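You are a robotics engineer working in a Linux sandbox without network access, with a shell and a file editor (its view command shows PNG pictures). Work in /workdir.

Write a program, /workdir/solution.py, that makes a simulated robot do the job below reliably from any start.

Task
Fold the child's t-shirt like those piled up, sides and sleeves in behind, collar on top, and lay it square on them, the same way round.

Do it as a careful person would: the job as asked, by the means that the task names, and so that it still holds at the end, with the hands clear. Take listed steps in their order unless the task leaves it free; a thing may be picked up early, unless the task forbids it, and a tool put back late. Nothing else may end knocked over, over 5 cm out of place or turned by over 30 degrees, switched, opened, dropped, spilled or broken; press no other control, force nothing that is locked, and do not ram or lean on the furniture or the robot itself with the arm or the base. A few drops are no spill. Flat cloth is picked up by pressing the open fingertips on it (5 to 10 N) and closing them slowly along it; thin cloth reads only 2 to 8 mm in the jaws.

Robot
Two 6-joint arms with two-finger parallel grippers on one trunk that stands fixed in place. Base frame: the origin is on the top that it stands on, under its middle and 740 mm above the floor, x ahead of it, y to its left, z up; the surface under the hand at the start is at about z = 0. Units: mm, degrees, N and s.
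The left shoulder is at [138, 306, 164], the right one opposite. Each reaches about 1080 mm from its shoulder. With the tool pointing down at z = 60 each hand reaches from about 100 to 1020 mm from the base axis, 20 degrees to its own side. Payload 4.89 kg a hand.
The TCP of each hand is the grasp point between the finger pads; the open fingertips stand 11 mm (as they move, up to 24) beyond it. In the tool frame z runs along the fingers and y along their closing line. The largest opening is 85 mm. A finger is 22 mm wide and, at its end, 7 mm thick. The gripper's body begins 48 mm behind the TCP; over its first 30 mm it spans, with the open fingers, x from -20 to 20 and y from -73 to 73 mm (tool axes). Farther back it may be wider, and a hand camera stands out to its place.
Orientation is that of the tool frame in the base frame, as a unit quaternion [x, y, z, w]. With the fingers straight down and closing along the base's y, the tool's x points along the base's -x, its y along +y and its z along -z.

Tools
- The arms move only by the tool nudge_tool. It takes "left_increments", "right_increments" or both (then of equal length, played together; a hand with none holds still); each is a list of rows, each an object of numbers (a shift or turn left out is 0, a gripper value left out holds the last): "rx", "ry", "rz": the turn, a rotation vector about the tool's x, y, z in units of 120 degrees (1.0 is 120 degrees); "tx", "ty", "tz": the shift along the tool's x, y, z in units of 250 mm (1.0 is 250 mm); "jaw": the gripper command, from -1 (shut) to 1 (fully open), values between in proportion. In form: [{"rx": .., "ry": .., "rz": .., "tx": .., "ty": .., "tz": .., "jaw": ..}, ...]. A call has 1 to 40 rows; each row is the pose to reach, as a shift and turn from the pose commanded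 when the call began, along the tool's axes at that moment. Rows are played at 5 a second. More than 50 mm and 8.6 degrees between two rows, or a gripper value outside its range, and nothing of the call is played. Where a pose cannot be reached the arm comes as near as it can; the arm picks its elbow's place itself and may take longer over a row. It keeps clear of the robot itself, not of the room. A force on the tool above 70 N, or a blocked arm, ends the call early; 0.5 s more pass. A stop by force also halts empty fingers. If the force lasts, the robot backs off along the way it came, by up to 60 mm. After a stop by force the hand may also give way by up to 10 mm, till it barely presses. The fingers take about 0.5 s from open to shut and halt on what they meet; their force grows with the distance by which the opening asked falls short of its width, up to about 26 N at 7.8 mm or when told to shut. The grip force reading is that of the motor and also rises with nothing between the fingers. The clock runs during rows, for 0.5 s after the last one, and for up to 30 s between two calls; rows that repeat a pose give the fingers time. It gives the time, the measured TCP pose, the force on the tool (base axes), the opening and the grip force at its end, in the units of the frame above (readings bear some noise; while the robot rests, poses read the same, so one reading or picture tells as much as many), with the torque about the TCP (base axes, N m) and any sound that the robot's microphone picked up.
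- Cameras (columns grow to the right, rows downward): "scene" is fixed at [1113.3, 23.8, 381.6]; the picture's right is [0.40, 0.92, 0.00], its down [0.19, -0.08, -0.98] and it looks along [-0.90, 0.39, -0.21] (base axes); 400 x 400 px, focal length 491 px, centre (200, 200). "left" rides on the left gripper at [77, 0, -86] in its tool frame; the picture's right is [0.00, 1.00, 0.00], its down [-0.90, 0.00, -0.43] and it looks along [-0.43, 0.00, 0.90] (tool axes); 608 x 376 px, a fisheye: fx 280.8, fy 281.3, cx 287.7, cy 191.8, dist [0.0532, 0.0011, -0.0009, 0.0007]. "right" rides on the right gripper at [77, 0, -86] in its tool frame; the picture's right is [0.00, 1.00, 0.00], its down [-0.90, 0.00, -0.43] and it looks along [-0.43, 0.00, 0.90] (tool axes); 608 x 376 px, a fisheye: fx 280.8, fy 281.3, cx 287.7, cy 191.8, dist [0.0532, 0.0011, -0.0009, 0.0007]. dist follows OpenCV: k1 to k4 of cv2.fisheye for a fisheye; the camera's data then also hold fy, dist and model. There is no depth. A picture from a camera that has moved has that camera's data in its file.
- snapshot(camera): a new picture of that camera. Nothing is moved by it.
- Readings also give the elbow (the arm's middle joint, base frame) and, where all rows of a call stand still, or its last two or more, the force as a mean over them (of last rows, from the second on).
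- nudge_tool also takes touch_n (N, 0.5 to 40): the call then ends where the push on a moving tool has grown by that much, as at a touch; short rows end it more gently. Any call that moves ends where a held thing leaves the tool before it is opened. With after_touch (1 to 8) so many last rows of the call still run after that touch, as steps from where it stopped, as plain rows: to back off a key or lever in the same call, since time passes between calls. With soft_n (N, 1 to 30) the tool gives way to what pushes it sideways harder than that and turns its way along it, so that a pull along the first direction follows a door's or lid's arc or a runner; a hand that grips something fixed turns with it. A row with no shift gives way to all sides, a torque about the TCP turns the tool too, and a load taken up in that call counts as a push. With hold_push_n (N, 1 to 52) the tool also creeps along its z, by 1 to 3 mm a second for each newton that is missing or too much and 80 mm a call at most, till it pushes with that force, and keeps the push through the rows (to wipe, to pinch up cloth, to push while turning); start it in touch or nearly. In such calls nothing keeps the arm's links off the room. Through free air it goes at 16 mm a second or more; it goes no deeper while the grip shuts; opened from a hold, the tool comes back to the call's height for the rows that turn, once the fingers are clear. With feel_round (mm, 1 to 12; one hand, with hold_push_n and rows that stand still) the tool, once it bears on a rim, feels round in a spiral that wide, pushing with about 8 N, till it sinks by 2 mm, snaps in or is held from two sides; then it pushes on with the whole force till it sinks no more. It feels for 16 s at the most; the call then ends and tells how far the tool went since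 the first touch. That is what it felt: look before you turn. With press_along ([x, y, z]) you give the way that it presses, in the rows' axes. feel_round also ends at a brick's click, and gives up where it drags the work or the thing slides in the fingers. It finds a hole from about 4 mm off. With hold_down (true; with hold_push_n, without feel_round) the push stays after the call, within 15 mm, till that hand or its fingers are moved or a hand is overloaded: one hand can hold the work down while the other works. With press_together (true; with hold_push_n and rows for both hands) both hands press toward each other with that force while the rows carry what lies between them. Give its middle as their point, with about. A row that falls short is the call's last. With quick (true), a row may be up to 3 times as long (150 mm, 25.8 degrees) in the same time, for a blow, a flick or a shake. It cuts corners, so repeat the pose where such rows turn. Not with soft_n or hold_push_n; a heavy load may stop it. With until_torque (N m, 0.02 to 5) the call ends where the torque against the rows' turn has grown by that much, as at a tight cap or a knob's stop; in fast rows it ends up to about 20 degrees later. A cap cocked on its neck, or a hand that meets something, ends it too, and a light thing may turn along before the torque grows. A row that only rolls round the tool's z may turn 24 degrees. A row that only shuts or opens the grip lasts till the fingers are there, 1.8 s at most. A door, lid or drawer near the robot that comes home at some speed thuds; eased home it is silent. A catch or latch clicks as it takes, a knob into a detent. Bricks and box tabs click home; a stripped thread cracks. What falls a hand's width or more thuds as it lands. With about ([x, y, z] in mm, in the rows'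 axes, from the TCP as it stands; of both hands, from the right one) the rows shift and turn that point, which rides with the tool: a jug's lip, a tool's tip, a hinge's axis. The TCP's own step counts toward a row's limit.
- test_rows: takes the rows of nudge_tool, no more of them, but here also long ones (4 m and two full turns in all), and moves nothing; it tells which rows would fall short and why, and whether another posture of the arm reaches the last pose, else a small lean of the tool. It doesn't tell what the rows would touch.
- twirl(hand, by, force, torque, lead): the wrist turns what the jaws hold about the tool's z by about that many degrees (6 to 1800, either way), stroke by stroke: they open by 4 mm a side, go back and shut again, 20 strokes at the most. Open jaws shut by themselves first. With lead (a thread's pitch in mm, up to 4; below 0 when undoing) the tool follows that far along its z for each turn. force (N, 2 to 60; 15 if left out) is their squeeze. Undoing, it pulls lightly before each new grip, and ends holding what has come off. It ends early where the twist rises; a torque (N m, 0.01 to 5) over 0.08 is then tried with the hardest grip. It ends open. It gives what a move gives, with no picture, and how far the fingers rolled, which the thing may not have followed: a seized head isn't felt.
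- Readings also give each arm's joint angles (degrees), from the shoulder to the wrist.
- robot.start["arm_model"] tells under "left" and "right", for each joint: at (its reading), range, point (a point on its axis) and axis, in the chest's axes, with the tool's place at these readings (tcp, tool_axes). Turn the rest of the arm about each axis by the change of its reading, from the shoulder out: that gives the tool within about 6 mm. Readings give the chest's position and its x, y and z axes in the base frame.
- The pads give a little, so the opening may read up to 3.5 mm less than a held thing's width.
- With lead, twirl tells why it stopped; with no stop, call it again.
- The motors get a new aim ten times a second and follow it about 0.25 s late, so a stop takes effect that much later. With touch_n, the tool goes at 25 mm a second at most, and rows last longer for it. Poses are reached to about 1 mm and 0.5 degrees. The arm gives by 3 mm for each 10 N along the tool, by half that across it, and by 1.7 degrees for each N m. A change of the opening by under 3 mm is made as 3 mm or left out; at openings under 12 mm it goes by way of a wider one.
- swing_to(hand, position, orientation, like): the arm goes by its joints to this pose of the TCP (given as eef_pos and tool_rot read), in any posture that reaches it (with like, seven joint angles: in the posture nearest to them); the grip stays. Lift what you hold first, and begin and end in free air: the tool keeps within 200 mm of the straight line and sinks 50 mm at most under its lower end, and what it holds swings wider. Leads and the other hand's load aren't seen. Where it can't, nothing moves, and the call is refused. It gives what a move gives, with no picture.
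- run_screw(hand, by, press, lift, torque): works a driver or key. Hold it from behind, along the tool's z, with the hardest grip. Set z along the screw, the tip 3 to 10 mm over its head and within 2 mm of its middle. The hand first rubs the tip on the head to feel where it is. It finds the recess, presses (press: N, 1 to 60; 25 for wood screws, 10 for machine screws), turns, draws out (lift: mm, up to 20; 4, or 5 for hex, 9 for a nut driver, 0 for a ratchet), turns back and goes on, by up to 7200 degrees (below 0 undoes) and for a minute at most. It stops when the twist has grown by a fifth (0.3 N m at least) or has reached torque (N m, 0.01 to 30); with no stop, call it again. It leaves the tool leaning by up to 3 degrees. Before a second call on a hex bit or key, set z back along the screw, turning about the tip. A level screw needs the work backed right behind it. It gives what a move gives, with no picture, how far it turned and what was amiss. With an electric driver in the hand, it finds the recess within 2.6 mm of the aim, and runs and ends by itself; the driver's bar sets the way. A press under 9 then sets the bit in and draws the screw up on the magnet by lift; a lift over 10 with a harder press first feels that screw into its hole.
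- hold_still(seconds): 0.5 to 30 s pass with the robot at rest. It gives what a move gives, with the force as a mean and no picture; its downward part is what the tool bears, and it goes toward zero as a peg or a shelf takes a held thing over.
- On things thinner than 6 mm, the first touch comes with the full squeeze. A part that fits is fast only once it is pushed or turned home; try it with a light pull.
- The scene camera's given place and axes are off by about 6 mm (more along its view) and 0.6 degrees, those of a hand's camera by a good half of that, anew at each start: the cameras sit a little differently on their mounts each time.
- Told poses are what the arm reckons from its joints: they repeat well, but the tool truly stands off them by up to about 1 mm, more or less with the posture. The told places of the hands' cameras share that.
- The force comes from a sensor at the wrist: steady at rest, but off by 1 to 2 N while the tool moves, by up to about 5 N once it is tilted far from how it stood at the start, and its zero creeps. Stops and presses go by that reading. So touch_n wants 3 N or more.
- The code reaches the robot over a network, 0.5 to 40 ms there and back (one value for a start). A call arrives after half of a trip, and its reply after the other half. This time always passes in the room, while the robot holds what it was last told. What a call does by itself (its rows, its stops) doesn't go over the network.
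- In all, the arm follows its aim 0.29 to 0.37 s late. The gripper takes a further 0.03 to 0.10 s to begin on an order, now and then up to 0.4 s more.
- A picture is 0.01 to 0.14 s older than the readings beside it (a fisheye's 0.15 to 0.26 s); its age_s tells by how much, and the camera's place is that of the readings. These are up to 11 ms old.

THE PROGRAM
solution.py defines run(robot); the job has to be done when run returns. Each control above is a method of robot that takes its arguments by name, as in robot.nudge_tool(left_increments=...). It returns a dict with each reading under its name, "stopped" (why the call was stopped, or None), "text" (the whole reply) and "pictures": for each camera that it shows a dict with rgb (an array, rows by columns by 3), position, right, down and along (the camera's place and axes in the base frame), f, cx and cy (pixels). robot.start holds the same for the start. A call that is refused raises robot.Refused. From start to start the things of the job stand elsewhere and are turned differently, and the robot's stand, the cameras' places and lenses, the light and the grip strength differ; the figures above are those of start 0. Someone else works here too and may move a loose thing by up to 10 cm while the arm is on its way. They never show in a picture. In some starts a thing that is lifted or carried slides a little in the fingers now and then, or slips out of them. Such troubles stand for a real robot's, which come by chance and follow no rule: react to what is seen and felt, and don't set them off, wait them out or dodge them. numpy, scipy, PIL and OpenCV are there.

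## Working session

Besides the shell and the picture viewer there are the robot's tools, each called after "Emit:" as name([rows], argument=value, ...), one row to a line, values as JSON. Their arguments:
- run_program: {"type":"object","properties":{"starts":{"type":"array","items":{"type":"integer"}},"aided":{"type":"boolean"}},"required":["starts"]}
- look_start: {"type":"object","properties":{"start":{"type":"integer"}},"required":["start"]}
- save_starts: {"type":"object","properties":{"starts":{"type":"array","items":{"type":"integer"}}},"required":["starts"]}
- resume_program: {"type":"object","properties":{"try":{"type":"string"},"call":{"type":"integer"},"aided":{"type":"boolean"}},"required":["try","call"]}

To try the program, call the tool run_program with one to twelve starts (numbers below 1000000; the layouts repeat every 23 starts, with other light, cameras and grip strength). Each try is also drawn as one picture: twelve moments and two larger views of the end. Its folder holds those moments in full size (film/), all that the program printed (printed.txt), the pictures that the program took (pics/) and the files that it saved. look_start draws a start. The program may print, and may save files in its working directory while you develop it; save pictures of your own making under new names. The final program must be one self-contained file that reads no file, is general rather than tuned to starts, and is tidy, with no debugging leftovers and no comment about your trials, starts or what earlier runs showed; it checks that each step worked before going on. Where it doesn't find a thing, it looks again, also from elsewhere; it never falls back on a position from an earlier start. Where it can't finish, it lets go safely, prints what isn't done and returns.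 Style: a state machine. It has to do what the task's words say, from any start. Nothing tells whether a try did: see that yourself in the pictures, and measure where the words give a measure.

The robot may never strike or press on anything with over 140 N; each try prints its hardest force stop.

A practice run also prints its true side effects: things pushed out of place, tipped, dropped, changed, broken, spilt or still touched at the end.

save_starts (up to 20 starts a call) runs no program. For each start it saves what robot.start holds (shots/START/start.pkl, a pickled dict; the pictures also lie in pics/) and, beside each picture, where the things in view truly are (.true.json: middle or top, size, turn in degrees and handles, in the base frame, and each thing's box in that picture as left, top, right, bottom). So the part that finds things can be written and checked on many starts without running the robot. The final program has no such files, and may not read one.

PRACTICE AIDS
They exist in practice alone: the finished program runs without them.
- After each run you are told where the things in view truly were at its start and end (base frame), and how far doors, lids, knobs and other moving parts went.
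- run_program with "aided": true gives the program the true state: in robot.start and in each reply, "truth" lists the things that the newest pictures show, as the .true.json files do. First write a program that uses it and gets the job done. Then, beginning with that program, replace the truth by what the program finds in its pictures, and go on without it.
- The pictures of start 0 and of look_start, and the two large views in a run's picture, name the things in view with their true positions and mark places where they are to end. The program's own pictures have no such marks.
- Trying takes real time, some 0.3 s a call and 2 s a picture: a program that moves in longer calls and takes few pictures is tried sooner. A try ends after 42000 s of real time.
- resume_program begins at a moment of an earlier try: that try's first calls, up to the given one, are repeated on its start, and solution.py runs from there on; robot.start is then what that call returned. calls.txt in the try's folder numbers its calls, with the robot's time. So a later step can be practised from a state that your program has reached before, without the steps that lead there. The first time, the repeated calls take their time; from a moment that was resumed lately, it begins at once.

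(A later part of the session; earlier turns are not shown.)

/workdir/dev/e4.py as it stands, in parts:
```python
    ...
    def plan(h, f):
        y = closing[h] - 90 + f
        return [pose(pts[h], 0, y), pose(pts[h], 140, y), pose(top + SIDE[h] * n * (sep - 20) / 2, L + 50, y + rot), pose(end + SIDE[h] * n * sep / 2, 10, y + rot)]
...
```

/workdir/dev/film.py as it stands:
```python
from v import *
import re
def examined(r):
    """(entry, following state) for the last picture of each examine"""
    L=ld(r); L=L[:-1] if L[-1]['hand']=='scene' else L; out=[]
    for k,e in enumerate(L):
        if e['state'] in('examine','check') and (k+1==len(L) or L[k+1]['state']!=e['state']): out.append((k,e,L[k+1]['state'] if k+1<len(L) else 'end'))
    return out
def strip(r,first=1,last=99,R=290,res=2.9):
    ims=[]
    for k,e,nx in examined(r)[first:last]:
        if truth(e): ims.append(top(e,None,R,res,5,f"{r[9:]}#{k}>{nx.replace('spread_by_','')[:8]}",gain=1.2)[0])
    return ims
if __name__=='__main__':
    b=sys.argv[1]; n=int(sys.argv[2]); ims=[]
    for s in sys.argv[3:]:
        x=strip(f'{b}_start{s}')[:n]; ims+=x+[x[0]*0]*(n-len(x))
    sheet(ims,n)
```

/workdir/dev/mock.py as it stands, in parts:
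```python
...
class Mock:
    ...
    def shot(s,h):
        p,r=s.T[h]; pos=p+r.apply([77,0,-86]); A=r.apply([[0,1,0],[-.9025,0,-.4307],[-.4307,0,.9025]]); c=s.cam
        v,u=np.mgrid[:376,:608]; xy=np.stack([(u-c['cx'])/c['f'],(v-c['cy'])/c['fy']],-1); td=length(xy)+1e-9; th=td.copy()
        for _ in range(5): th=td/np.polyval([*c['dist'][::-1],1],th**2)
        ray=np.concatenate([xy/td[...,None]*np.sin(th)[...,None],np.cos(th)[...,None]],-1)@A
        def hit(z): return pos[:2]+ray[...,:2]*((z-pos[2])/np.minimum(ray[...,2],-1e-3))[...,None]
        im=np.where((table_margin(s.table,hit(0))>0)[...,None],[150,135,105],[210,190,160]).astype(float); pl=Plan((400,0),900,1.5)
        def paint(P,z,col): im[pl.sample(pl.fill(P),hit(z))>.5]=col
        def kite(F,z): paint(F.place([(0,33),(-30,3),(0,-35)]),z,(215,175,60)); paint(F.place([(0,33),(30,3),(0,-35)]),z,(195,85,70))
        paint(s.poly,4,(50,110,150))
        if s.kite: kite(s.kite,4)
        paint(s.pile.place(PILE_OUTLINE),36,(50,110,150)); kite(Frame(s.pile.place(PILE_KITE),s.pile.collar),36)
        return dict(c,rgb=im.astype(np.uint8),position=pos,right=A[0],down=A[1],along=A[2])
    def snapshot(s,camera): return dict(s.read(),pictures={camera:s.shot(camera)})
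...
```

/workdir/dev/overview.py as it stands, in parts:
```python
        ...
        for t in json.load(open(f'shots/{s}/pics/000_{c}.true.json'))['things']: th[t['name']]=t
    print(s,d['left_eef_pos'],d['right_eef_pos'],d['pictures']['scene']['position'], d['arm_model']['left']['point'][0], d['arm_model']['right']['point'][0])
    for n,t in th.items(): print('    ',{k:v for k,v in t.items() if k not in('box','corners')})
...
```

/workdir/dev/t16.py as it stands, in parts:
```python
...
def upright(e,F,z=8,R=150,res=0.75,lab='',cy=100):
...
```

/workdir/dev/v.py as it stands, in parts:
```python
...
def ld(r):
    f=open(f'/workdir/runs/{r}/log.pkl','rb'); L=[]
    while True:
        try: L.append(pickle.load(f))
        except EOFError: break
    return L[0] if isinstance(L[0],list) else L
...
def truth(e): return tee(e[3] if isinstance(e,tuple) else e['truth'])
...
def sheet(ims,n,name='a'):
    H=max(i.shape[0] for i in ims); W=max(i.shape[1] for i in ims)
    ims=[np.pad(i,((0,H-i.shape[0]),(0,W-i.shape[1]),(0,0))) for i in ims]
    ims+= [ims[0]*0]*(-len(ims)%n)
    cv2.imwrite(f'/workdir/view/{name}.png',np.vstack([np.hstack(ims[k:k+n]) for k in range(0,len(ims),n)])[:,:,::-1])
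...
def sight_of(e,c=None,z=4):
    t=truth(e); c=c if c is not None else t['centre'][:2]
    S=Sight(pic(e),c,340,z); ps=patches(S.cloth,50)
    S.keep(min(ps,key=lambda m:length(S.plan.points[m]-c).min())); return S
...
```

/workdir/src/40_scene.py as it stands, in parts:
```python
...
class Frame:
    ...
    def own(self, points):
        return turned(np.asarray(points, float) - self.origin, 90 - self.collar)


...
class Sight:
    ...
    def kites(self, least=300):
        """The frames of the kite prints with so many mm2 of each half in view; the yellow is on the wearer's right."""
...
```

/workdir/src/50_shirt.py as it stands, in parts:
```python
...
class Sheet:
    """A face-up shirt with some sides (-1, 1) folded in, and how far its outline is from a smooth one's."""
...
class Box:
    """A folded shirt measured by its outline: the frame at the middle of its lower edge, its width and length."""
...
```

View /workdir/view/a.png

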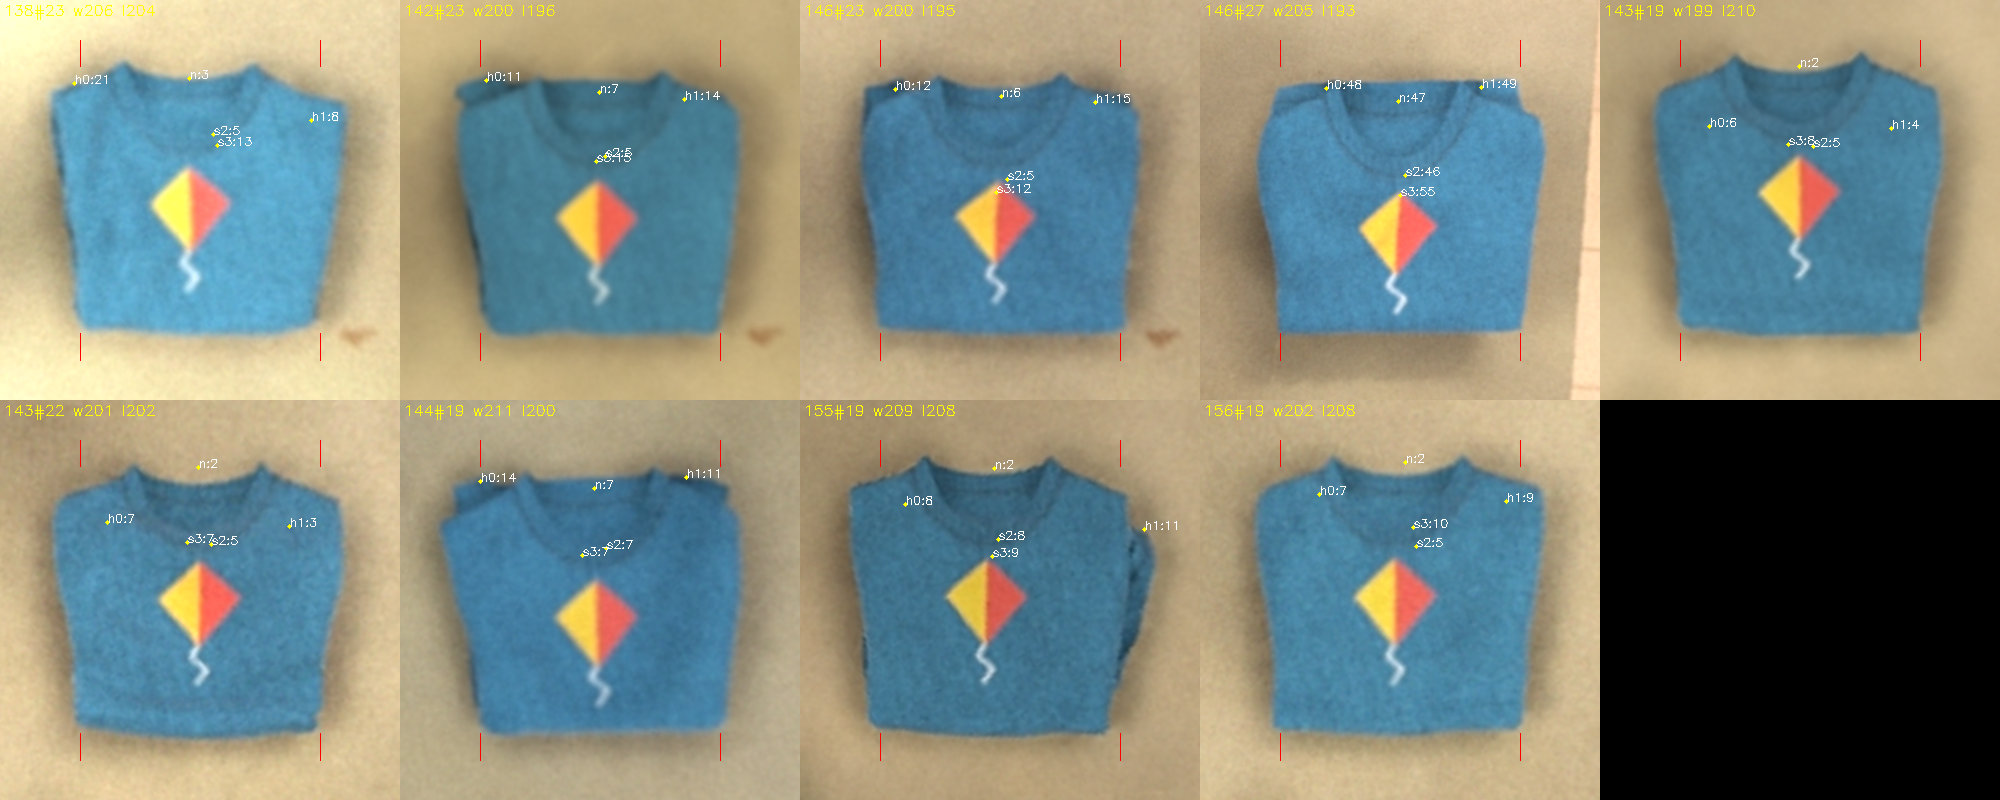

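View /workdir/runs/014_start146/film.png

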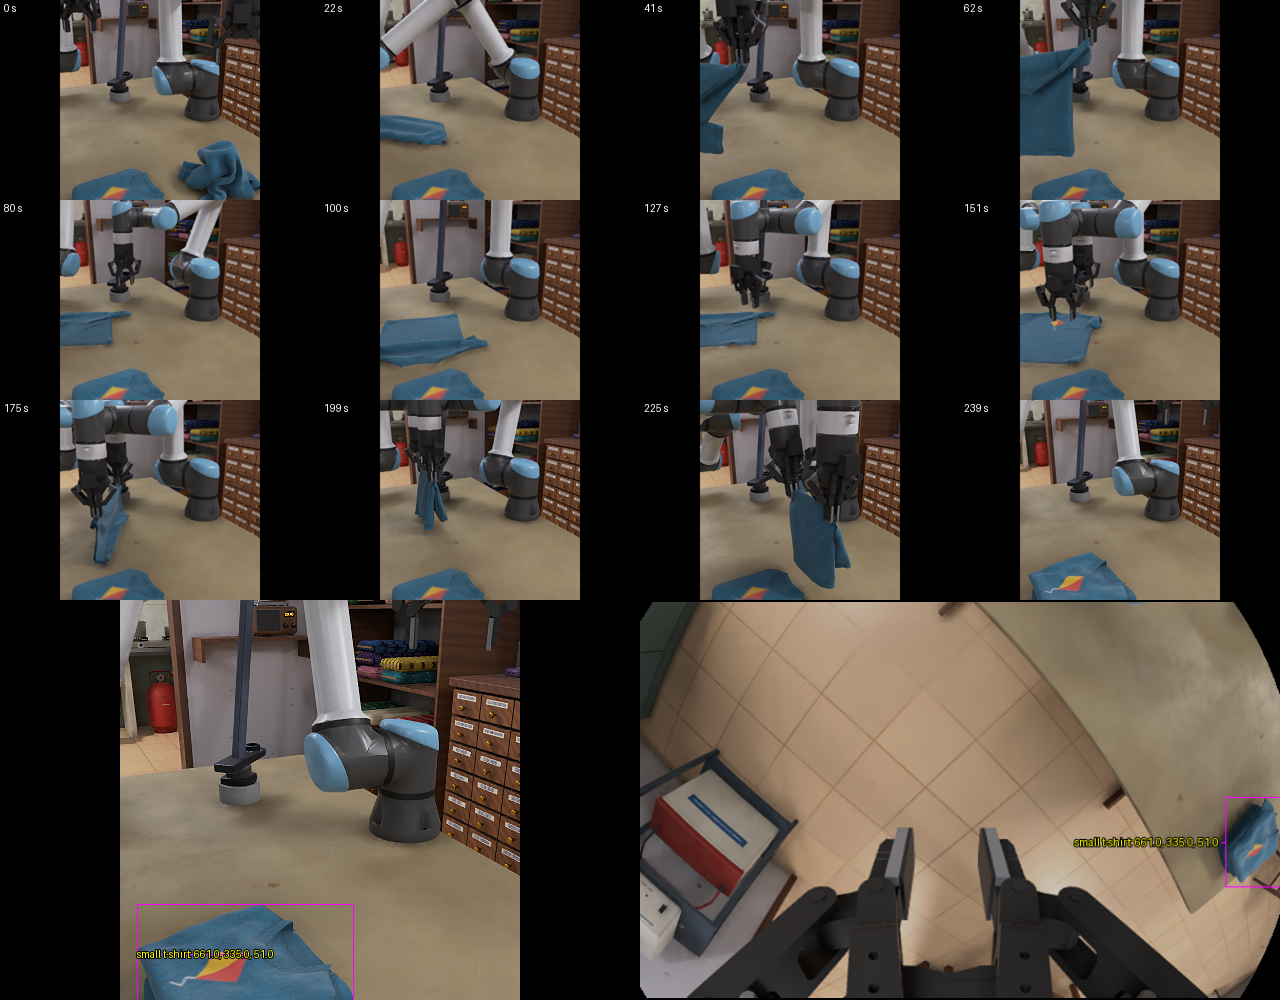

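```bash
cd /workdir/dev; export OMP_NUM_THREADS=1; cat > t17.py <<'E'
from v import *
from film import examined
from t16 import upright
def profile(S,F,ys):
    Q=F.own(S.plan.points[S.cloth]); out=[]
    for y in ys:
        r=Q[abs(Q[:,1]-y)<3,0]; out.append('%4d/%3d'%(r.min()-1,r.max()+1) if len(r) else '    -   ')
    return ' '.join(out)
ims=[]
for s in sys.argv[2:]:
    r=f'{sys.argv[1]}_start{s}'; L=ld(r); ex=examined(r)
    for k,e,nx in ex:
        prev=[x['state'] for x in L[:k] if x['state']!='examine']
        if not truth(e) or not prev: continue
        if prev[-1] in('tuck_side',) or nx=='tuck_side':
            n=0 if prev[-1]!='tuck_side' else 1 if prev[-3]!='tuck_side' else 2
            S=sight_of(e,z=5); K=S.kites(); F=Sheet(S,K[0],[1,-1][:n]).frame; t=truth(e)
            print(s,'tuck',n,profile(S,F,(15,60,120,180,240,290,330)),'kite',F.own(K[0].origin).round(),[F.own(c[:2]).round().astype(int).tolist() for c in t['own_corners']+[t['neck']]],t['top_z'])
            ims.append(upright(e,F,6,230,1.4,f'{s}#{k}',190))
        if prev[-1] in('fold_in_half','stack'):
            S=sight_of(e,z=12 if prev[-1]!='stack' else 53); K=S.kites(); F=Box(S,K[0]).frame
            print(s,'half  ',' '*26,profile(S,F,(12,60,110,150)))
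sheet(ims,6)
E
rm -f ../view/a.png; python t17.py 014 138 139 142 146 143 144 147 155 156 160
```

```text
138 tuck 0 -143/143 -144/144 -148/143 -150/141 -178/167 -191/176 -168/160 kite [ -8. 279.] [[-142, 4], [126, 6], [142, 281], [-157, 312], [-8, 375]] 25.0
138 tuck 1 -140/ 98 -143/ 94 -147/ 88 -149/ 87 -181/ 86 -195/ 90 -167/ 93 kite [ -7. 280.] [[-136, 3], [71, 7], [-21, 308], [-162, 313], [-8, 376]] 28.0
138 tuck 2 -101/101  -95/ 89  -90/ 89  -87/ 88  -87/ 88  -93/ 95  -95/ 96 kite [ -8. 279.] [[-97, 3], [78, 7], [-17, 305], [26, 288], [-15, 372]] 30.0
138 half                               -91/ 86  -95/ 96 -103/105 -110/108
139 tuck 0 -140/143 -144/145 -145/144 -147/142 -182/173 -181/178 -145/150 kite [ -7. 275.] [[-142, 12], [129, 4], [182, 252], [-179, 252], [-1, 372]] 32.0
139 tuck 1 -138/126 -142/106 -146/100 -148/ 89 -190/ 86 -190/ 90 -148/ 90 kite [ -6. 276.] [[-143, 8], [113, 15], [-32, 303], [-197, 255], [-2, 372]] 25.0
142 tuck 0 -141/142 -145/146 -145/144 -147/142 -173/166 -182/174 -144/141 kite [-10. 272.] [[-143, -5], [128, 3], [165, 304], [-160, 264], [-4, 370]] 46.0
142 tuck 1 -138/ 99 -141/ 96 -142/ 87 -144/ 88 -172/ 86 -187/ 91 -147/ 93 kite [ -7. 277.] [[-138, 0], [70, 7], [-26, 301], [-168, 269], [-3, 375]] 26.0
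142 tuck 2 -100/101  -96/ 93  -91/ 85  -87/ 89  -87/ 89  -92/ 91  -93/ 91 kite [ -8. 276.] [[-97, -4], [81, -2], [-27, 292], [22, 274], [-12, 365]] 24.0
142 half                               -86/ 88  -94/ 96 -102/101 -106/103
146 tuck 0 -132/142 -141/144 -144/141 -145/140 -174/167 -180/170 -152/140 kite [ -6. 272.] [[-133, 0], [125, -1], [149, 251], [-156, 266], [-1, 367]] 34.0
146 tuck 1 -133/ 92 -141/ 93 -143/ 90 -145/ 85 -178/ 85 -187/ 91 -157/ 92 kite [ -8. 274.] [[-134, -2], [53, -5], [-4, 285], [-164, 267], [-3, 365]] 34.0
146 tuck 2  -95/ 88  -94/ 93  -90/ 92  -89/ 91  -88/ 89  -92/ 91  -92/ 89 kite [ -8. 275.] [[-63, -4], [49, -8], [-17, 280], [14, 266], [-13, 364]] 22.0
146 half                               -92/ 93  -95/ 96 -103/101 -103/102
146 half                               -90/ 91  -95/ 98 -106/105 -102/106
143 tuck 0 -141/147 -142/147 -141/141 -142/139 -201/161 -220/173 -165/154 kite [ -4. 274.] [[-138, 11], [136, 12], [155, 269], [-211, 293], [-2, 384]] 34.0
143 tuck 1 -137/ 97 -139/ 89 -140/ 83 -142/ 83 -201/ 87 -218/ 92 -160/ 92 kite [ -1. 278.] [[-134, 10], [77, 23], [-3, 293], [-211, 291], [0, 382]] 23.0
143 tuck 2  -92/102  -91/ 92  -90/ 88  -87/ 88  -89/ 88  -90/ 91  -94/ 91 kite [ -2. 280.] [[-56, 9], [81, 23], [-2, 293], [14, 293], [-8, 380]] 26.0
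143 half                               -90/ 88  -94/ 93 -104/104 -108/105
143 half                               -87/ 80  -89/ 88  -99/ 99 -101/ 99
144 tuck 0 -140/147 -144/145 -145/143 -146/142 -169/175 -182/167 -147/154 kite [ -5. 274.] [[-132, -3], [135, -2], [153, 252], [-165, 252], [-3, 368]] 35.0
144 tuck 1 -139/ 93 -141/ 91 -142/ 88 -142/ 86 -170/ 86 -181/ 92 -142/ 97 kite [  2. 276.] [[-129, 0], [46, -3], [-16, 293], [-163, 255], [8, 369]] 27.0
144 tuck 2 -103/ 91 -101/ 90  -99/ 89  -92/ 89  -92/ 90  -99/ 92  -99/ 92 kite [ -6. 277.] [[-71, 3], [47, -3], [-23, 302], [-2, 287], [-6, 368]] 26.0
144 half                               -90/ 95  -97/100 -111/107 -119/105
147 tuck 0 -140/138 -142/148 -143/146 -145/144 -164/169 -180/167 -142/152 kite [ -4. 275.] [[-141, 6], [116, 14], [151, 255], [-170, 258], [-5, 376]] 34.0
147 tuck 1 -139/109 -141/ 99 -142/ 91 -143/ 84 -175/ 85 -188/ 90 -145/ 92 kite [ -2. 276.] [[-141, 5], [74, 8], [-36, 304], [-188, 264], [1, 375]] 26.0
155 tuck 0 -137/148 -142/146 -144/141 -145/139 -185/166 -201/174 -159/138 kite [ -8. 272.] [[-133, 4], [138, 6], [158, 262], [-191, 274], [-3, 375]] 33.0
155 tuck 1 -134/ 96 -139/ 90 -140/ 84 -140/ 84 -192/ 86 -208/ 91 -162/ 91 kite [ -4. 276.] [[-128, 5], [64, 8], [-29, 308], [-204, 276], [4, 373]] 23.0
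155 tuck 2  -98/ 92  -92/ 91  -89/ 89  -89/ 88  -91/ 90  -95/ 93  -98/ 93 kite [ -6. 280.] [[-71, 8], [60, 10], [-24, 311], [16, 289], [-6, 376]] 23.0
155 half                               -98/ 82 -101/ 96 -107/112 -111/108
156 tuck 0 -141/150 -143/149 -145/142 -146/141 -182/186 -193/183 -191/153 kite [ -7. 277.] [[-136, 9], [141, 7], [184, 269], [-176, 317], [-5, 383]] 27.0
156 tuck 1 -138/ 96 -139/ 95 -141/ 87 -144/ 83 -185/ 86 -197/ 94 -187/ 99 kite [ -3. 281.] [[-135, 9], [51, 8], [-5, 302], [-182, 317], [1, 380]] 24.0
156 tuck 2  -94/ 94  -92/ 92  -90/ 90  -90/ 91  -89/ 94  -92/ 99  -92/103 kite [ -1. 283.] [[-51, 8], [49, 6], [1, 301], [25, 303], [-1, 379]] 24.0
156 half                               -95/ 91  -95/ 95 -104/101 -109/106
160 tuck 0 -140/146 -142/146 -145/142 -148/140 -202/168 -225/170 -154/136 kite [ -4. 276.] [[-145, 15], [131, 16], [157, 252], [-219, 301], [-4, 376]] 28.0
160 tuck 1 -139/ 93 -142/ 95 -146/ 90 -151/ 86 -207/ 87 -231/ 92 -158/ 90 kite [ -7. 278.] [[-144, 10], [54, 8], [-1, 289], [-226, 297], [-6, 373]] 21.0
```

View /workdir/view/a.png

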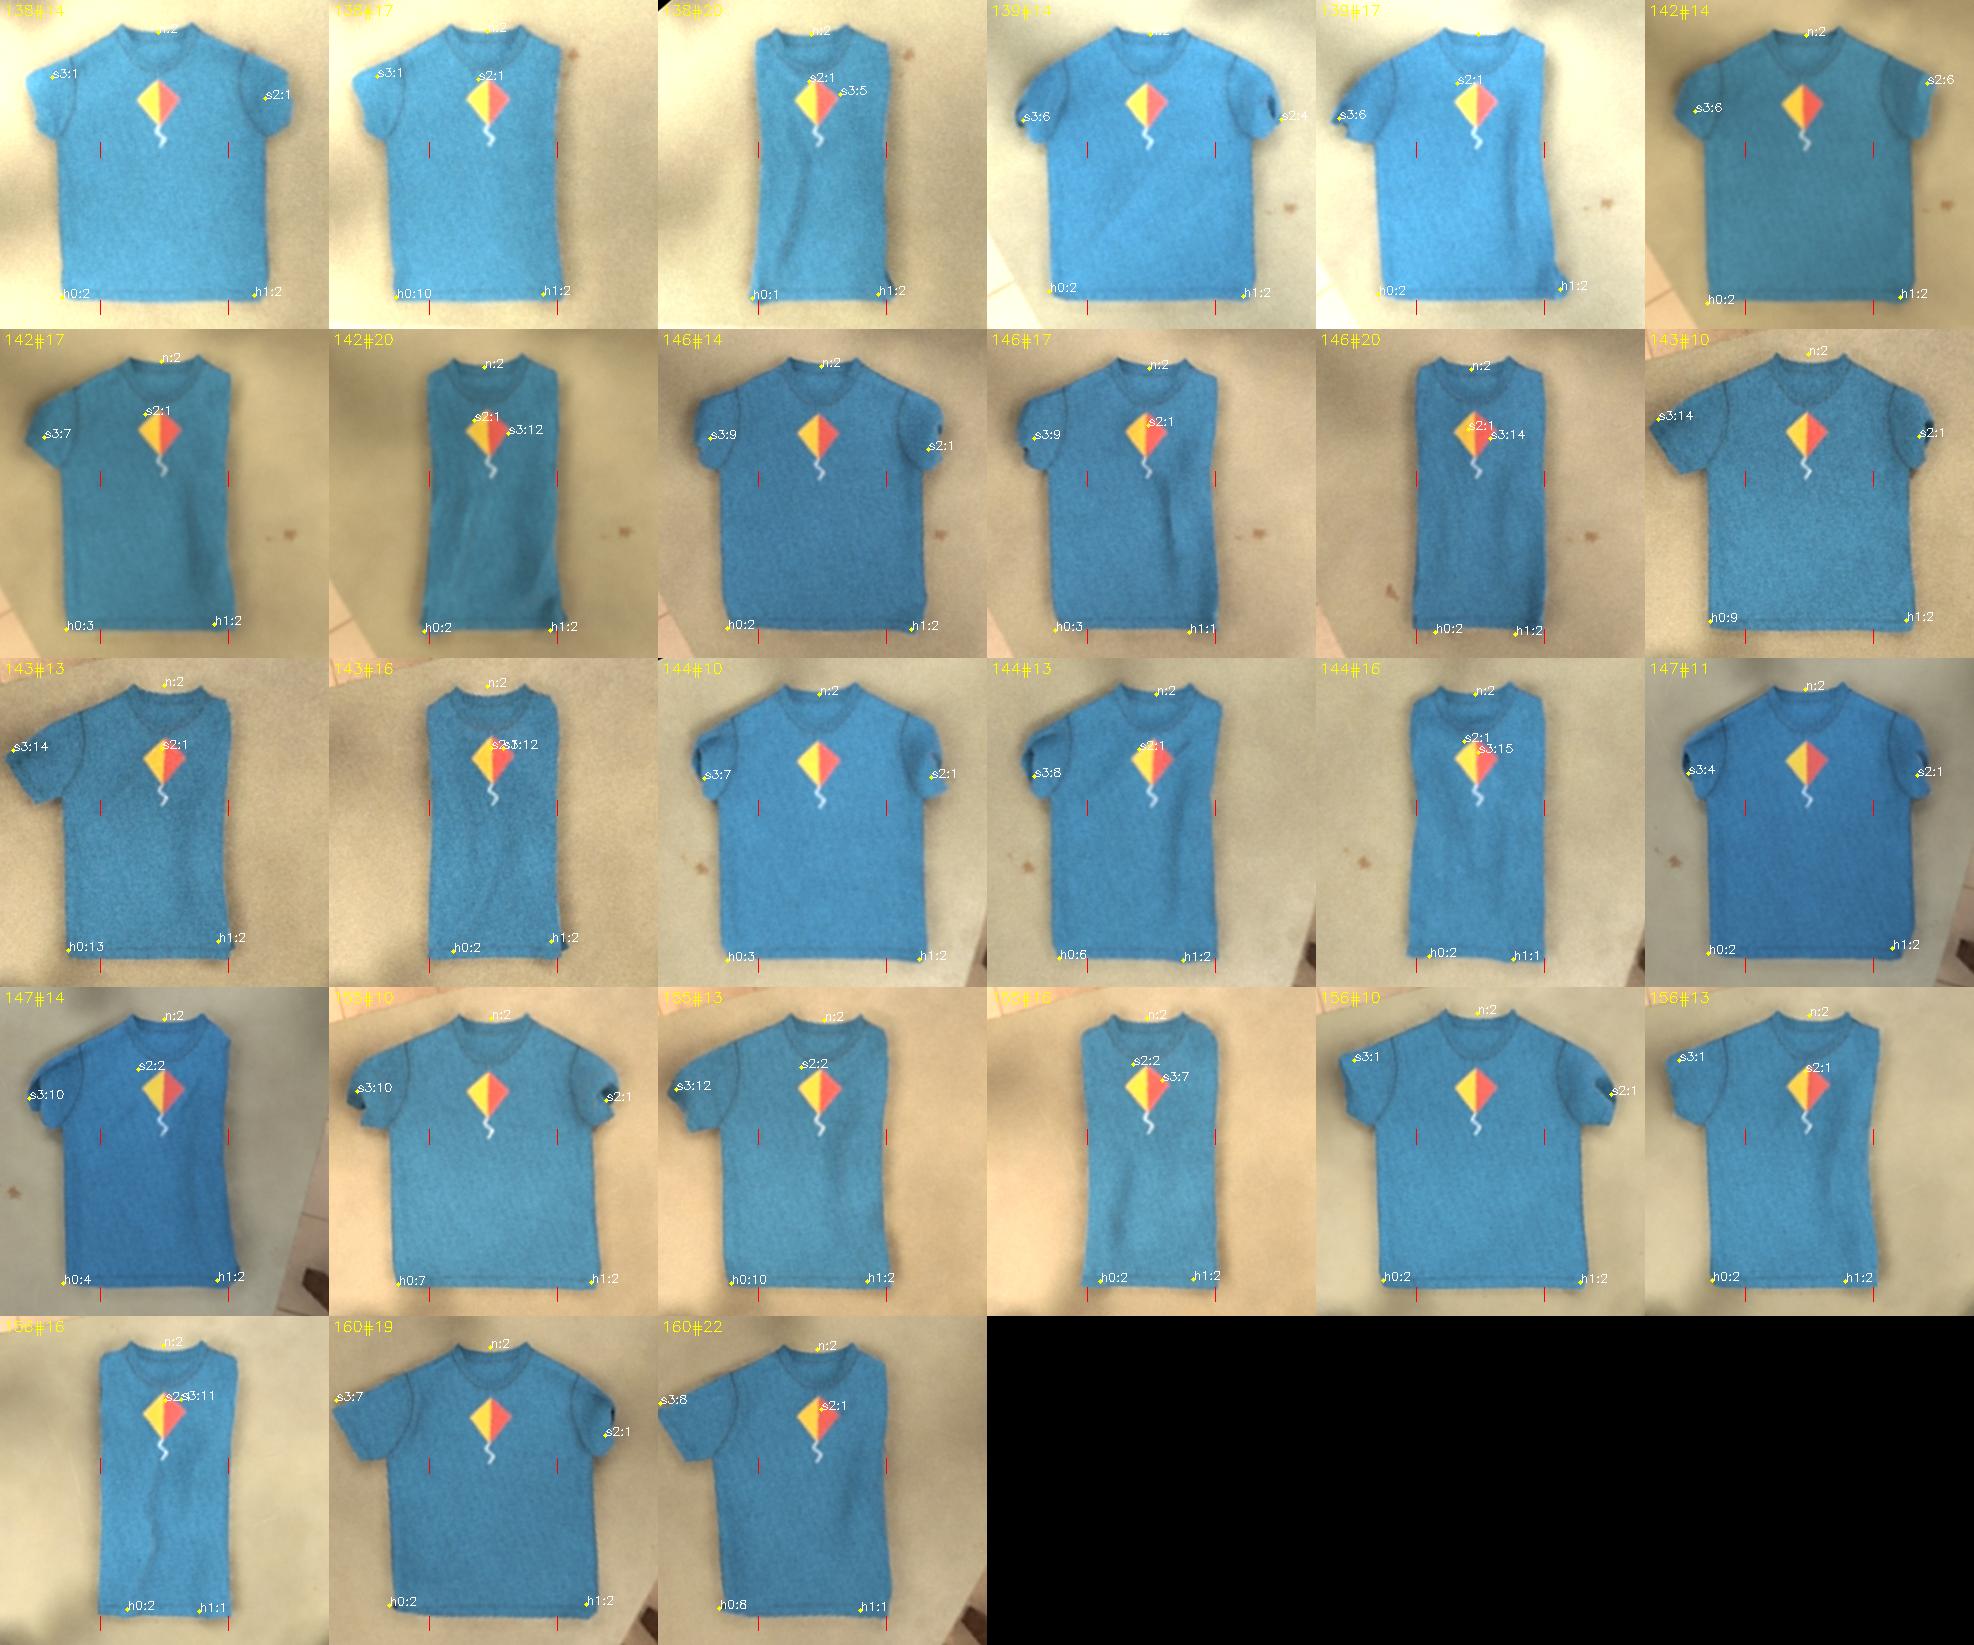

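```bash
cd /workdir/dev; export OMP_NUM_THREADS=1; cat > t18.py <<'E'
from v import *
ims=[]
for s in sys.argv[3:]:
    for k,e in enumerate(ld(f'{sys.argv[1]}_start{s}')):
        if e['hand']=='scene' and e['state'] in sys.argv[2].split(','):
            d=e['data']; r=e['reading']; p=(np.array(r['left_eef_pos'])+r['right_eef_pos'])/2; p[2]=p[2]*0.6
            q=np.array([d['right'],d['down'],d['along']])@(p-d['position']); c=np.array([d['cx'],d['cy']])+d['f']*q[:2]/q[2]; z=400/(d['f']*380/q[2])
            im=cv2.warpAffine(np.asarray(d['rgb']),np.array([[z,0,200-z*c[0]],[0,z,200-z*c[1]]]),(400,400),flags=cv2.INTER_CUBIC)
            cv2.putText(im,f'{s}#{k}{e["state"][:5]}',(3,15),0,.5,(255,255,0)); ims.append(im)
sheet(ims,5)
E
rm -f ../view/a.png; python t18.py 014 fold_in_half,stack,tuck_side 138 146 143 144 155
```

```text
(no output)
```

View /workdir/view/a.png

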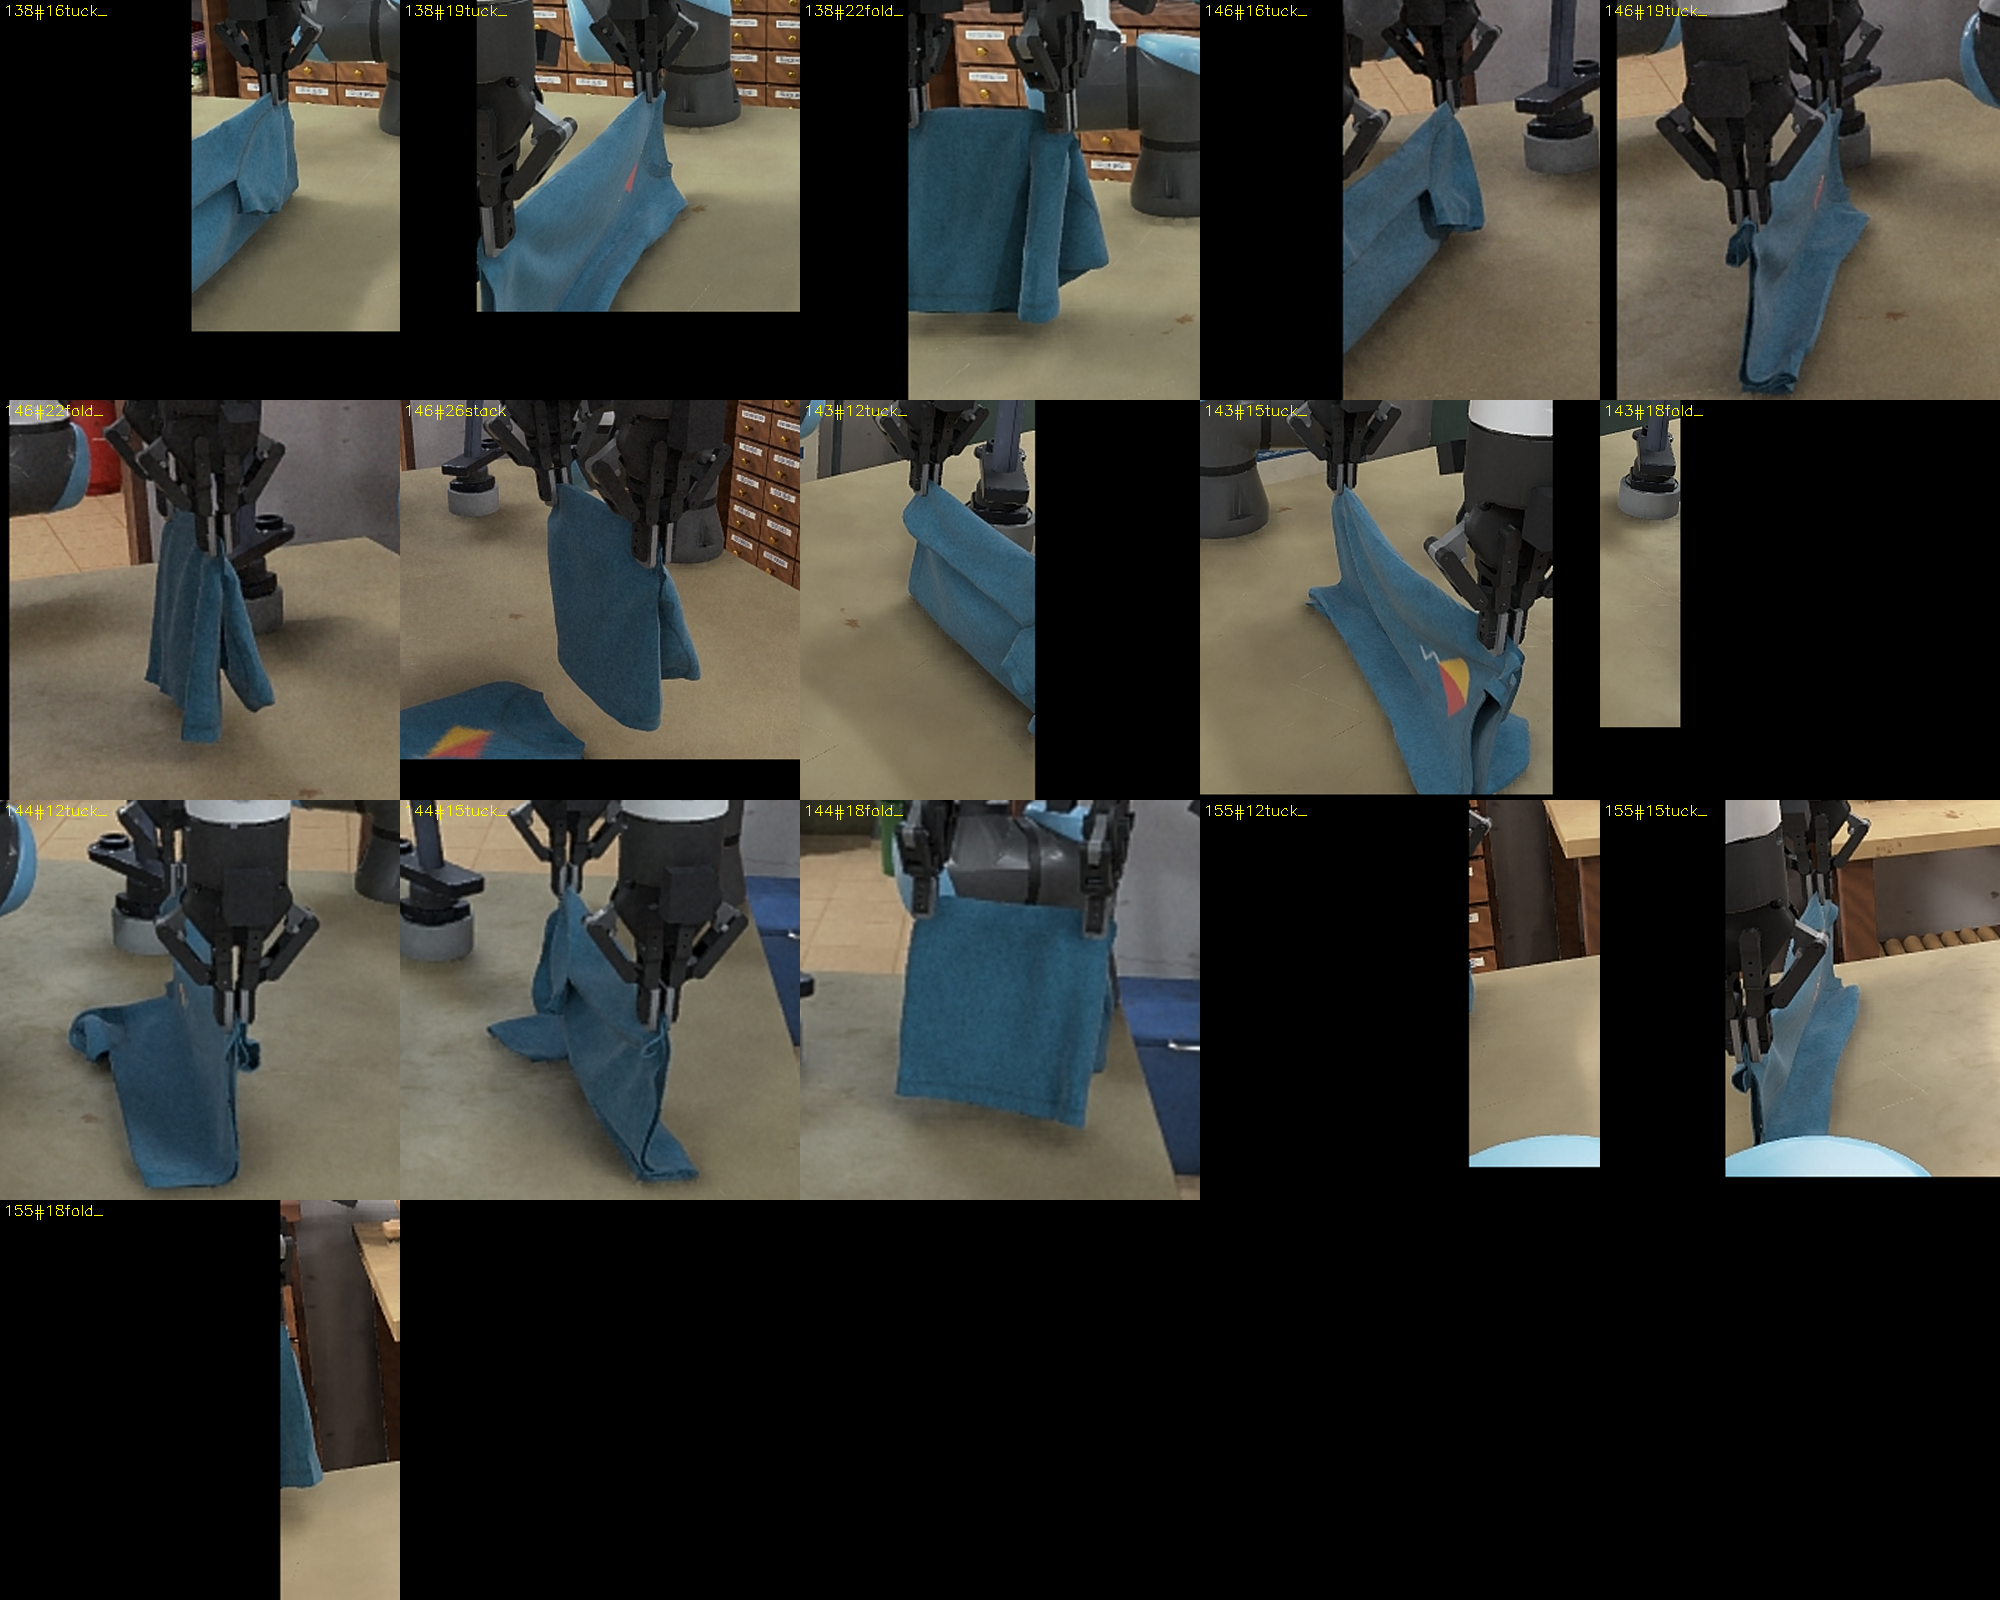

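```bash
cd /workdir/runs; for s in 144 147 160 149 151; do echo "--- $s"; grep -B7 -A3 "SETBACK" 014_start$s/dev.txt | grep -v -E "^(cpu|miss|--)|snap#" | cut -c1-330 | head -$([ $s = 151 ] && echo 48 || echo 26); done
```

```text
--- 144
25 t=59.2 real=643 rows=14 |l [302, 190, 35] w4.8 g4 F[0.5, -0.3, -0.3] |r [361, -177, 34] w2.4 g22 F[0.2, 0.7, -0.7] 
26 t=62.9 real=729 rows=15 |l [411, 243, 374] w4.3 g3 F[-0.3, 0.0, -0.7] |r [58, 149, 373] w2.4 g22 F[0.6, 0.5, 0.1] 
27 t=64.9 real=785 rows=5 |l [436, 250, 374] w3.6 g22 F[-2.2, -0.7, -0.3] |r [36, 141, 373] w2.8 g23 F[3.9, 1.2, 0.1] stopped in row 5 (right hand): the force on the tool changed by as much as was asked; the 
28 t=68.8 real=884 rows=16 |l [541, -145, 31] w3.2 g22 F[-2.2, 0.0, 1.1] |r [141, -248, 32] w2.4 g22 F[2.8, 1.9, 0.9] 
29 t=70.7 real=921 rows=8 |l [570, -146, 32] w30.4 g0 F[0.4, 0.3, 0.1] |r [117, -263, 39] w29.5 g0 F[-0.3, 1.1, 0.7] stopped in row 7 (right hand): the arm was blocked (arm near the robot's body); the comman
SETBACK stopped in row 7 (right hand): the arm was blocked (arm near the robot's body); the commanded pose is now the measured one
== recover
30 t=72.4 real=942 rows=5 |l [569, -145, 81] w45.2 g0 F[-0.3, -0.2, -0.7] |r [117, -263, 89] w45.6 g0 F[0.6, 1.0, 0.1] 
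--- 147
25 t=57.3 real=649 rows=14 |l [322, 153, 34] w4.8 g4 F[0.4, 0.4, 0.2] |r [380, -210, 35] w2.6 g27 F[-0.2, -0.1, -0.3] 
26 t=61.3 real=758 rows=17 |l [502, 170, 374] w4.8 g5 F[0.0, 0.1, -0.8] |r [136, 169, 375] w2.6 g27 F[0.8, -0.1, 0.3] 
27 t=63.3 real=802 rows=5 |l [526, 170, 374] w4.8 g6 F[-1.6, -1.4, -0.1] |r [110, 167, 375] w2.6 g27 F[1.6, 0.2, 1.4] stopped in row 5 (left hand): the force on the tool changed by as much as was asked; the c
28 t=68.1 real=916 rows=17 |l [527, -239, 32] w4.8 g5 F[-1.5, -0.2, 0.3] |r [110, -234, 31] w2.6 g27 F[1.7, 1.0, -0.2] 
29 t=71.1 real=954 rows=8 |l [581, -252, 81] w29.4 g0 F[-0.1, 0.5, 0.0] |r [59, -251, 66] w30.4 g0 F[-0.4, 0.0, -1.1] 
SETBACK the right hand fell short
== recover
30 t=72.5 real=958 rows=5 |l [581, -251, 106] w44.8 g0 F[0.0, 0.4, 0.4] |r [59, -251, 70] w45.4 g0 F[-0.3, 0.3, -0.8] 
== examine
31 t=73.9 real=963 rows=21 |l [581, -252, 130] w44.8 g0 F[-0.4, 0.6, 0.3] |r [63, -249, 70] w80.6 g0 F[15.9, 10.1, -16.3] 
SETBACK the left hand fell short
== recover
32 t=75.0 real=965 rows=5 |l [581, -252, 130] w44.8 g0 F[-0.5, 0.8, 0.6] |r [58, -251, 75] w44.8 g0 F[-0.3, 0.3, -0.4] stopped in row 4 (right hand): the arm was blocked (arm near the robot's body); the comman
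== examine
33 t=76.4 real=970 rows=21 |l [581, -251, 142] w44.8 g0 F[-0.6, -0.1, 0.1] |r [63, -248, 86] w77.4 g0 F[23.0, 17.1, -25.6] 
SETBACK the left hand fell short
== recover
34 t=78.0 real=973 rows=5 |l [581, -252, 142] w44.8 g0 F[-0.4, -0.1, 0.1] |r [59, -251, 142] w45.4 g0 F[0.7, 0.7, -1.2] 
== examine
35 t=82.8 real=984 rows=20 |l [400, 520, 403] w44.8 g0 F[0.0, -0.3, 0.2] |r [-4, -206, 511] w85.1 g0 F[-0.5, -0.8, 0.8] 
SETBACK the right hand fell short
== recover
== examine
--- 160
== draw_out
move 44 [ 340. -220.] 90 {'left': ([264.0, -209.0], [-13.0, 2.0, -0.0], [340.0, -220.0, 10.0, 0.0, 0.0, 0.0], 40.0)}
23 t=57.5 real=664 rows=19 |l [260, -231, 152] w45.2 g0 F[-0.1, 0.6, -0.1] |r [400, -520, 404] w85.2 g0 F[-0.3, 0.8, -0.4] 
25 t=58.4 real=669 rows=14 |l [260, -231, 122] w45.2 g0 F[0.2, -0.2, 0.6] |r [400, -520, 404] w85.2 g0 F[-0.1, 0.8, -0.5] 
SETBACK the left hand fell short
== recover
26 t=62.6 real=681 rows=11 |l [299, -235, 494] w45.2 g0 F[-0.6, -0.1, -0.1] |r [400, -520, 404] w85.2 g0 F[-0.2, 1.0, -0.3] 
27 t=66.7 real=697 rows=17 |l [302, 200, 32] w45.2 g0 F[-0.1, -0.5, 0.5] |r [400, -520, 404] w85.2 g0 F[-0.4, 1.0, -0.3] 
--- 149
28 t=73.1 real=827 rows=15 |l [564, -151, 374] w4.4 g4 F[-0.9, -0.6, -0.3] |r [386, -459, 374] w3.5 g34 F[0.2, 0.8, -0.3] 
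29 t=75.2 real=882 rows=6 |l [577, -127, 375] w4.8 g5 F[-2.4, -1.8, -0.2] |r [380, -473, 370] w3.5 g34 F[-0.8, 4.1, 0.0] stopped in row 6 (left hand): the force on the tool changed by as much as was asked; the c
30 t=79.2 real=1005 rows=17 |l [223, 76, 32] w4.8 g5 F[-1.7, -2.5, 1.1] |r [25, -258, 28] w3.3 g34 F[1.0, 1.4, 11.2] 
31 t=81.6 real=1049 rows=8 |l [243, 126, 81] w29.9 g0 F[-1.2, -0.3, 0.0] |r [1, -296, 88] w30.4 g0 F[-1.9, 1.8, -0.4] 
== examine
32 t=83.2 real=1053 rows=13 |l [243, 126, 117] w29.9 g0 F[-1.2, -0.1, -0.1] |r [1, -296, 96] w85.1 g0 F[-1.6, 2.0, -0.7] 
SETBACK the left hand fell short
== recover
33 t=84.6 real=1055 rows=5 |l [243, 126, 117] w29.9 g0 F[-1.3, -0.4, 0.0] |r [1, -295, 96] w45.1 g0 F[-2.0, 2.1, -0.2] 
== examine
SETBACK no hand can look at the place
== recover
34 t=86.1 real=1059 rows=5 |l [243, 126, 117] w29.9 g0 F[-0.9, -0.3, -0.1] |r [1, -295, 98] w45.1 g0 F[-1.9, 1.8, -0.4] 
== examine
SETBACK no hand can look at the place
== recover
35 t=87.5 real=1062 rows=5 |l [243, 126, 117] w29.9 g0 F[-1.3, -0.1, -0.1] |r [1, -295, 98] w45.1 g0 F[-1.6, 1.9, -0.3] 
== examine
SETBACK no hand can look at the place
== recover
36 t=89.0 real=1065 rows=5 |l [243, 126, 117] w29.9 g0 F[-1.1, -0.3, -0.2] |r [1, -295, 98] w45.1 g0 F[-1.7, 1.8, -0.4] 
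== examine
SETBACK no hand can look at the place
== recover
37 t=90.5 real=1068 rows=5 |l [243, 126, 117] w29.9 g0 F[-1.3, -0.3, -0.1] |r [1, -295, 98] w45.1 g0 F[-1.8, 1.9, -0.2] 
== examine
--- 151
== spread_by_ends
move -53 [  80. -100.] -15 {'left': ([151.0, 94.0], [20.0, 0.0, 0.0], [134.0, 102.0, 8.0, -2.0, 0.0, 0.0], 40.0), 'right': ([200.0, -269.0], [165.0, 12.0, -3.0], [26.0, -302.0, 8.0, 140.0, -1.0, 46.0], 40.0)}
14 t=47.1 real=339 rows=23 |l [144, 115, 152] w45.2 g0 F[0.1, -0.1, -0.2] |r [198, -292, 153] w45.2 g0 F[-1.1, 0.3, -0.6] 
16 t=48.2 real=345 rows=14 |l [144, 114, 69] w45.2 g0 F[0.1, -0.2, -0.2] |r [198, -292, 78] w45.2 g0 F[-0.8, -0.2, -0.6] 
SETBACK the left hand fell short
== recover
17 t=49.8 real=349 rows=5 |l [143, 115, 118] w45.2 g0 F[0.2, 0.0, -0.1] |r [198, -291, 128] w45.2 g0 F[-0.8, 0.1, -1.7] 
== examine
18 t=55.1 real=364 rows=23 |l [402, 519, 404] w45.2 g0 F[0.2, -0.1, -0.4] |r [157, -86, 503] w85.1 g0 F[-0.7, -0.6, -1.7] 
== spread_by_ends
SETBACK the arms have no room for the move
== recover
== examine
20 t=74.7 real=430 rows=1 |l [402, 519, 404] w45.2 g0 F[0.1, -0.2, -0.5] |r [172, -86, 503] w85.1 g0 F[-1.2, -0.2, -0.9] 
== draw_out
SETBACK the arms have no room for the move
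== recover
== examine
32 t=110.5 real=714 rows=13 |l [135, 113, 152] w45.2 g0 F[0.4, 0.4, -0.2] |r [208, -299, 154] w45.2 g0 F[-1.9, 0.2, -1.3] 
34 t=114.0 real=797 rows=14 |l [140, 91, 35] w4.0 g5 F[0.2, -0.1, -0.8] |r [212, -277, 37] w2.9 g26 F[-1.8, -0.1, -1.3] 
35 t=117.6 real=886 rows=15 |l [486, -17, 333] w4.0 g5 F[0.0, -0.2, -0.7] |r [390, -375, 334] w2.9 g27 F[-0.7, 0.5, -0.5] 
36 t=119.5 real=928 rows=6 |l [492, 9, 333] w4.3 g5 F[0.0, -1.6, -0.3] |r [392, -388, 329] w2.9 g27 F[-2.7, -0.9, -1.3] 
37 t=122.5 real=1006 rows=15 |l [212, 86, 90] w4.3 g6 F[0.1, -1.5, 0.0] |r [115, -313, 93] w2.9 g27 F[0.2, -1.2, 0.8] 
SETBACK the left hand fell short
== recover
38 t=124.1 real=1030 rows=5 |l [211, 86, 140] w45.2 g0 F[-0.1, -0.4, -0.6] |r [115, -313, 144] w45.2 g0 F[-0.5, -3.4, 0.1] 
Sheet {'frame': ([-90.0, 167.0], -30.9), 'lack': 280.0, 'excess': 167.0, 'askew': 2.0} False
== spread_by_hem
move -103 [180. 160.] -90 {'left': ([366.0, -74.0], [-91.0, 0.0, 0.0], [61.0, 160.0, 8.0, 50.0, 18.0, -5.0], 40.0), 'right': ([218.0, -222.0], [-1.0, 5.0, -0.0], [299.0, 160.0, 8.0, 134.0, 0.0, -0.0], 40.0)}
50 t=174.6 real=1395 rows=16 |l [388, -72, 153] w45.5 g0 F[0.2, -0.1, -0.1] |r [220, -245, 152] w45.2 g0 F[-0.4, 0.1, -0.1] 
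SETBACK the shirt is no longer where it was seen
== recover
== examine
73 t=248.4 real=2311 rows=14 |l [80, 118, 39] w3.2 g26 F[0.3, 0.3, -0.6] |r [315, -121, 34] w3.6 g3 F[0.0, -0.7, -0.2] 
74 t=252.5 real=2400 rows=17 |l [557, -161, 375] w3.2 g27 F[-0.3, 0.1, -1.0] |r [392, -449, 374] w2.9 g27 F[0.1, 0.5, -0.4] 
75 t=254.8 real=2452 rows=5 |l [573, -134, 374] w3.2 g27 F[-1.1, -2.5, -0.5] |r [382, -466, 372] w2.9 g27 F[-0.1, 0.3, -0.9] stopped in row 5 (left hand): the force on the tool changed by as much as was asked; the c
76 t=258.7 real=2551 rows=16 |l [217, 67, 33] w3.2 g27 F[-0.3, -1.3, -0.3] |r [29, -249, 28] w2.3 g27 F[0.6, -4.0, 6.6] 
77 t=260.7 real=2594 rows=8 |l [250, 93, 52] w30.4 g0 F[0.0, 0.1, -0.5] |r [2, -287, 52] w30.4 g0 F[-1.2, -2.6, -1.2] 
SETBACK the left hand fell short
SETBACK the left hand fell short
```

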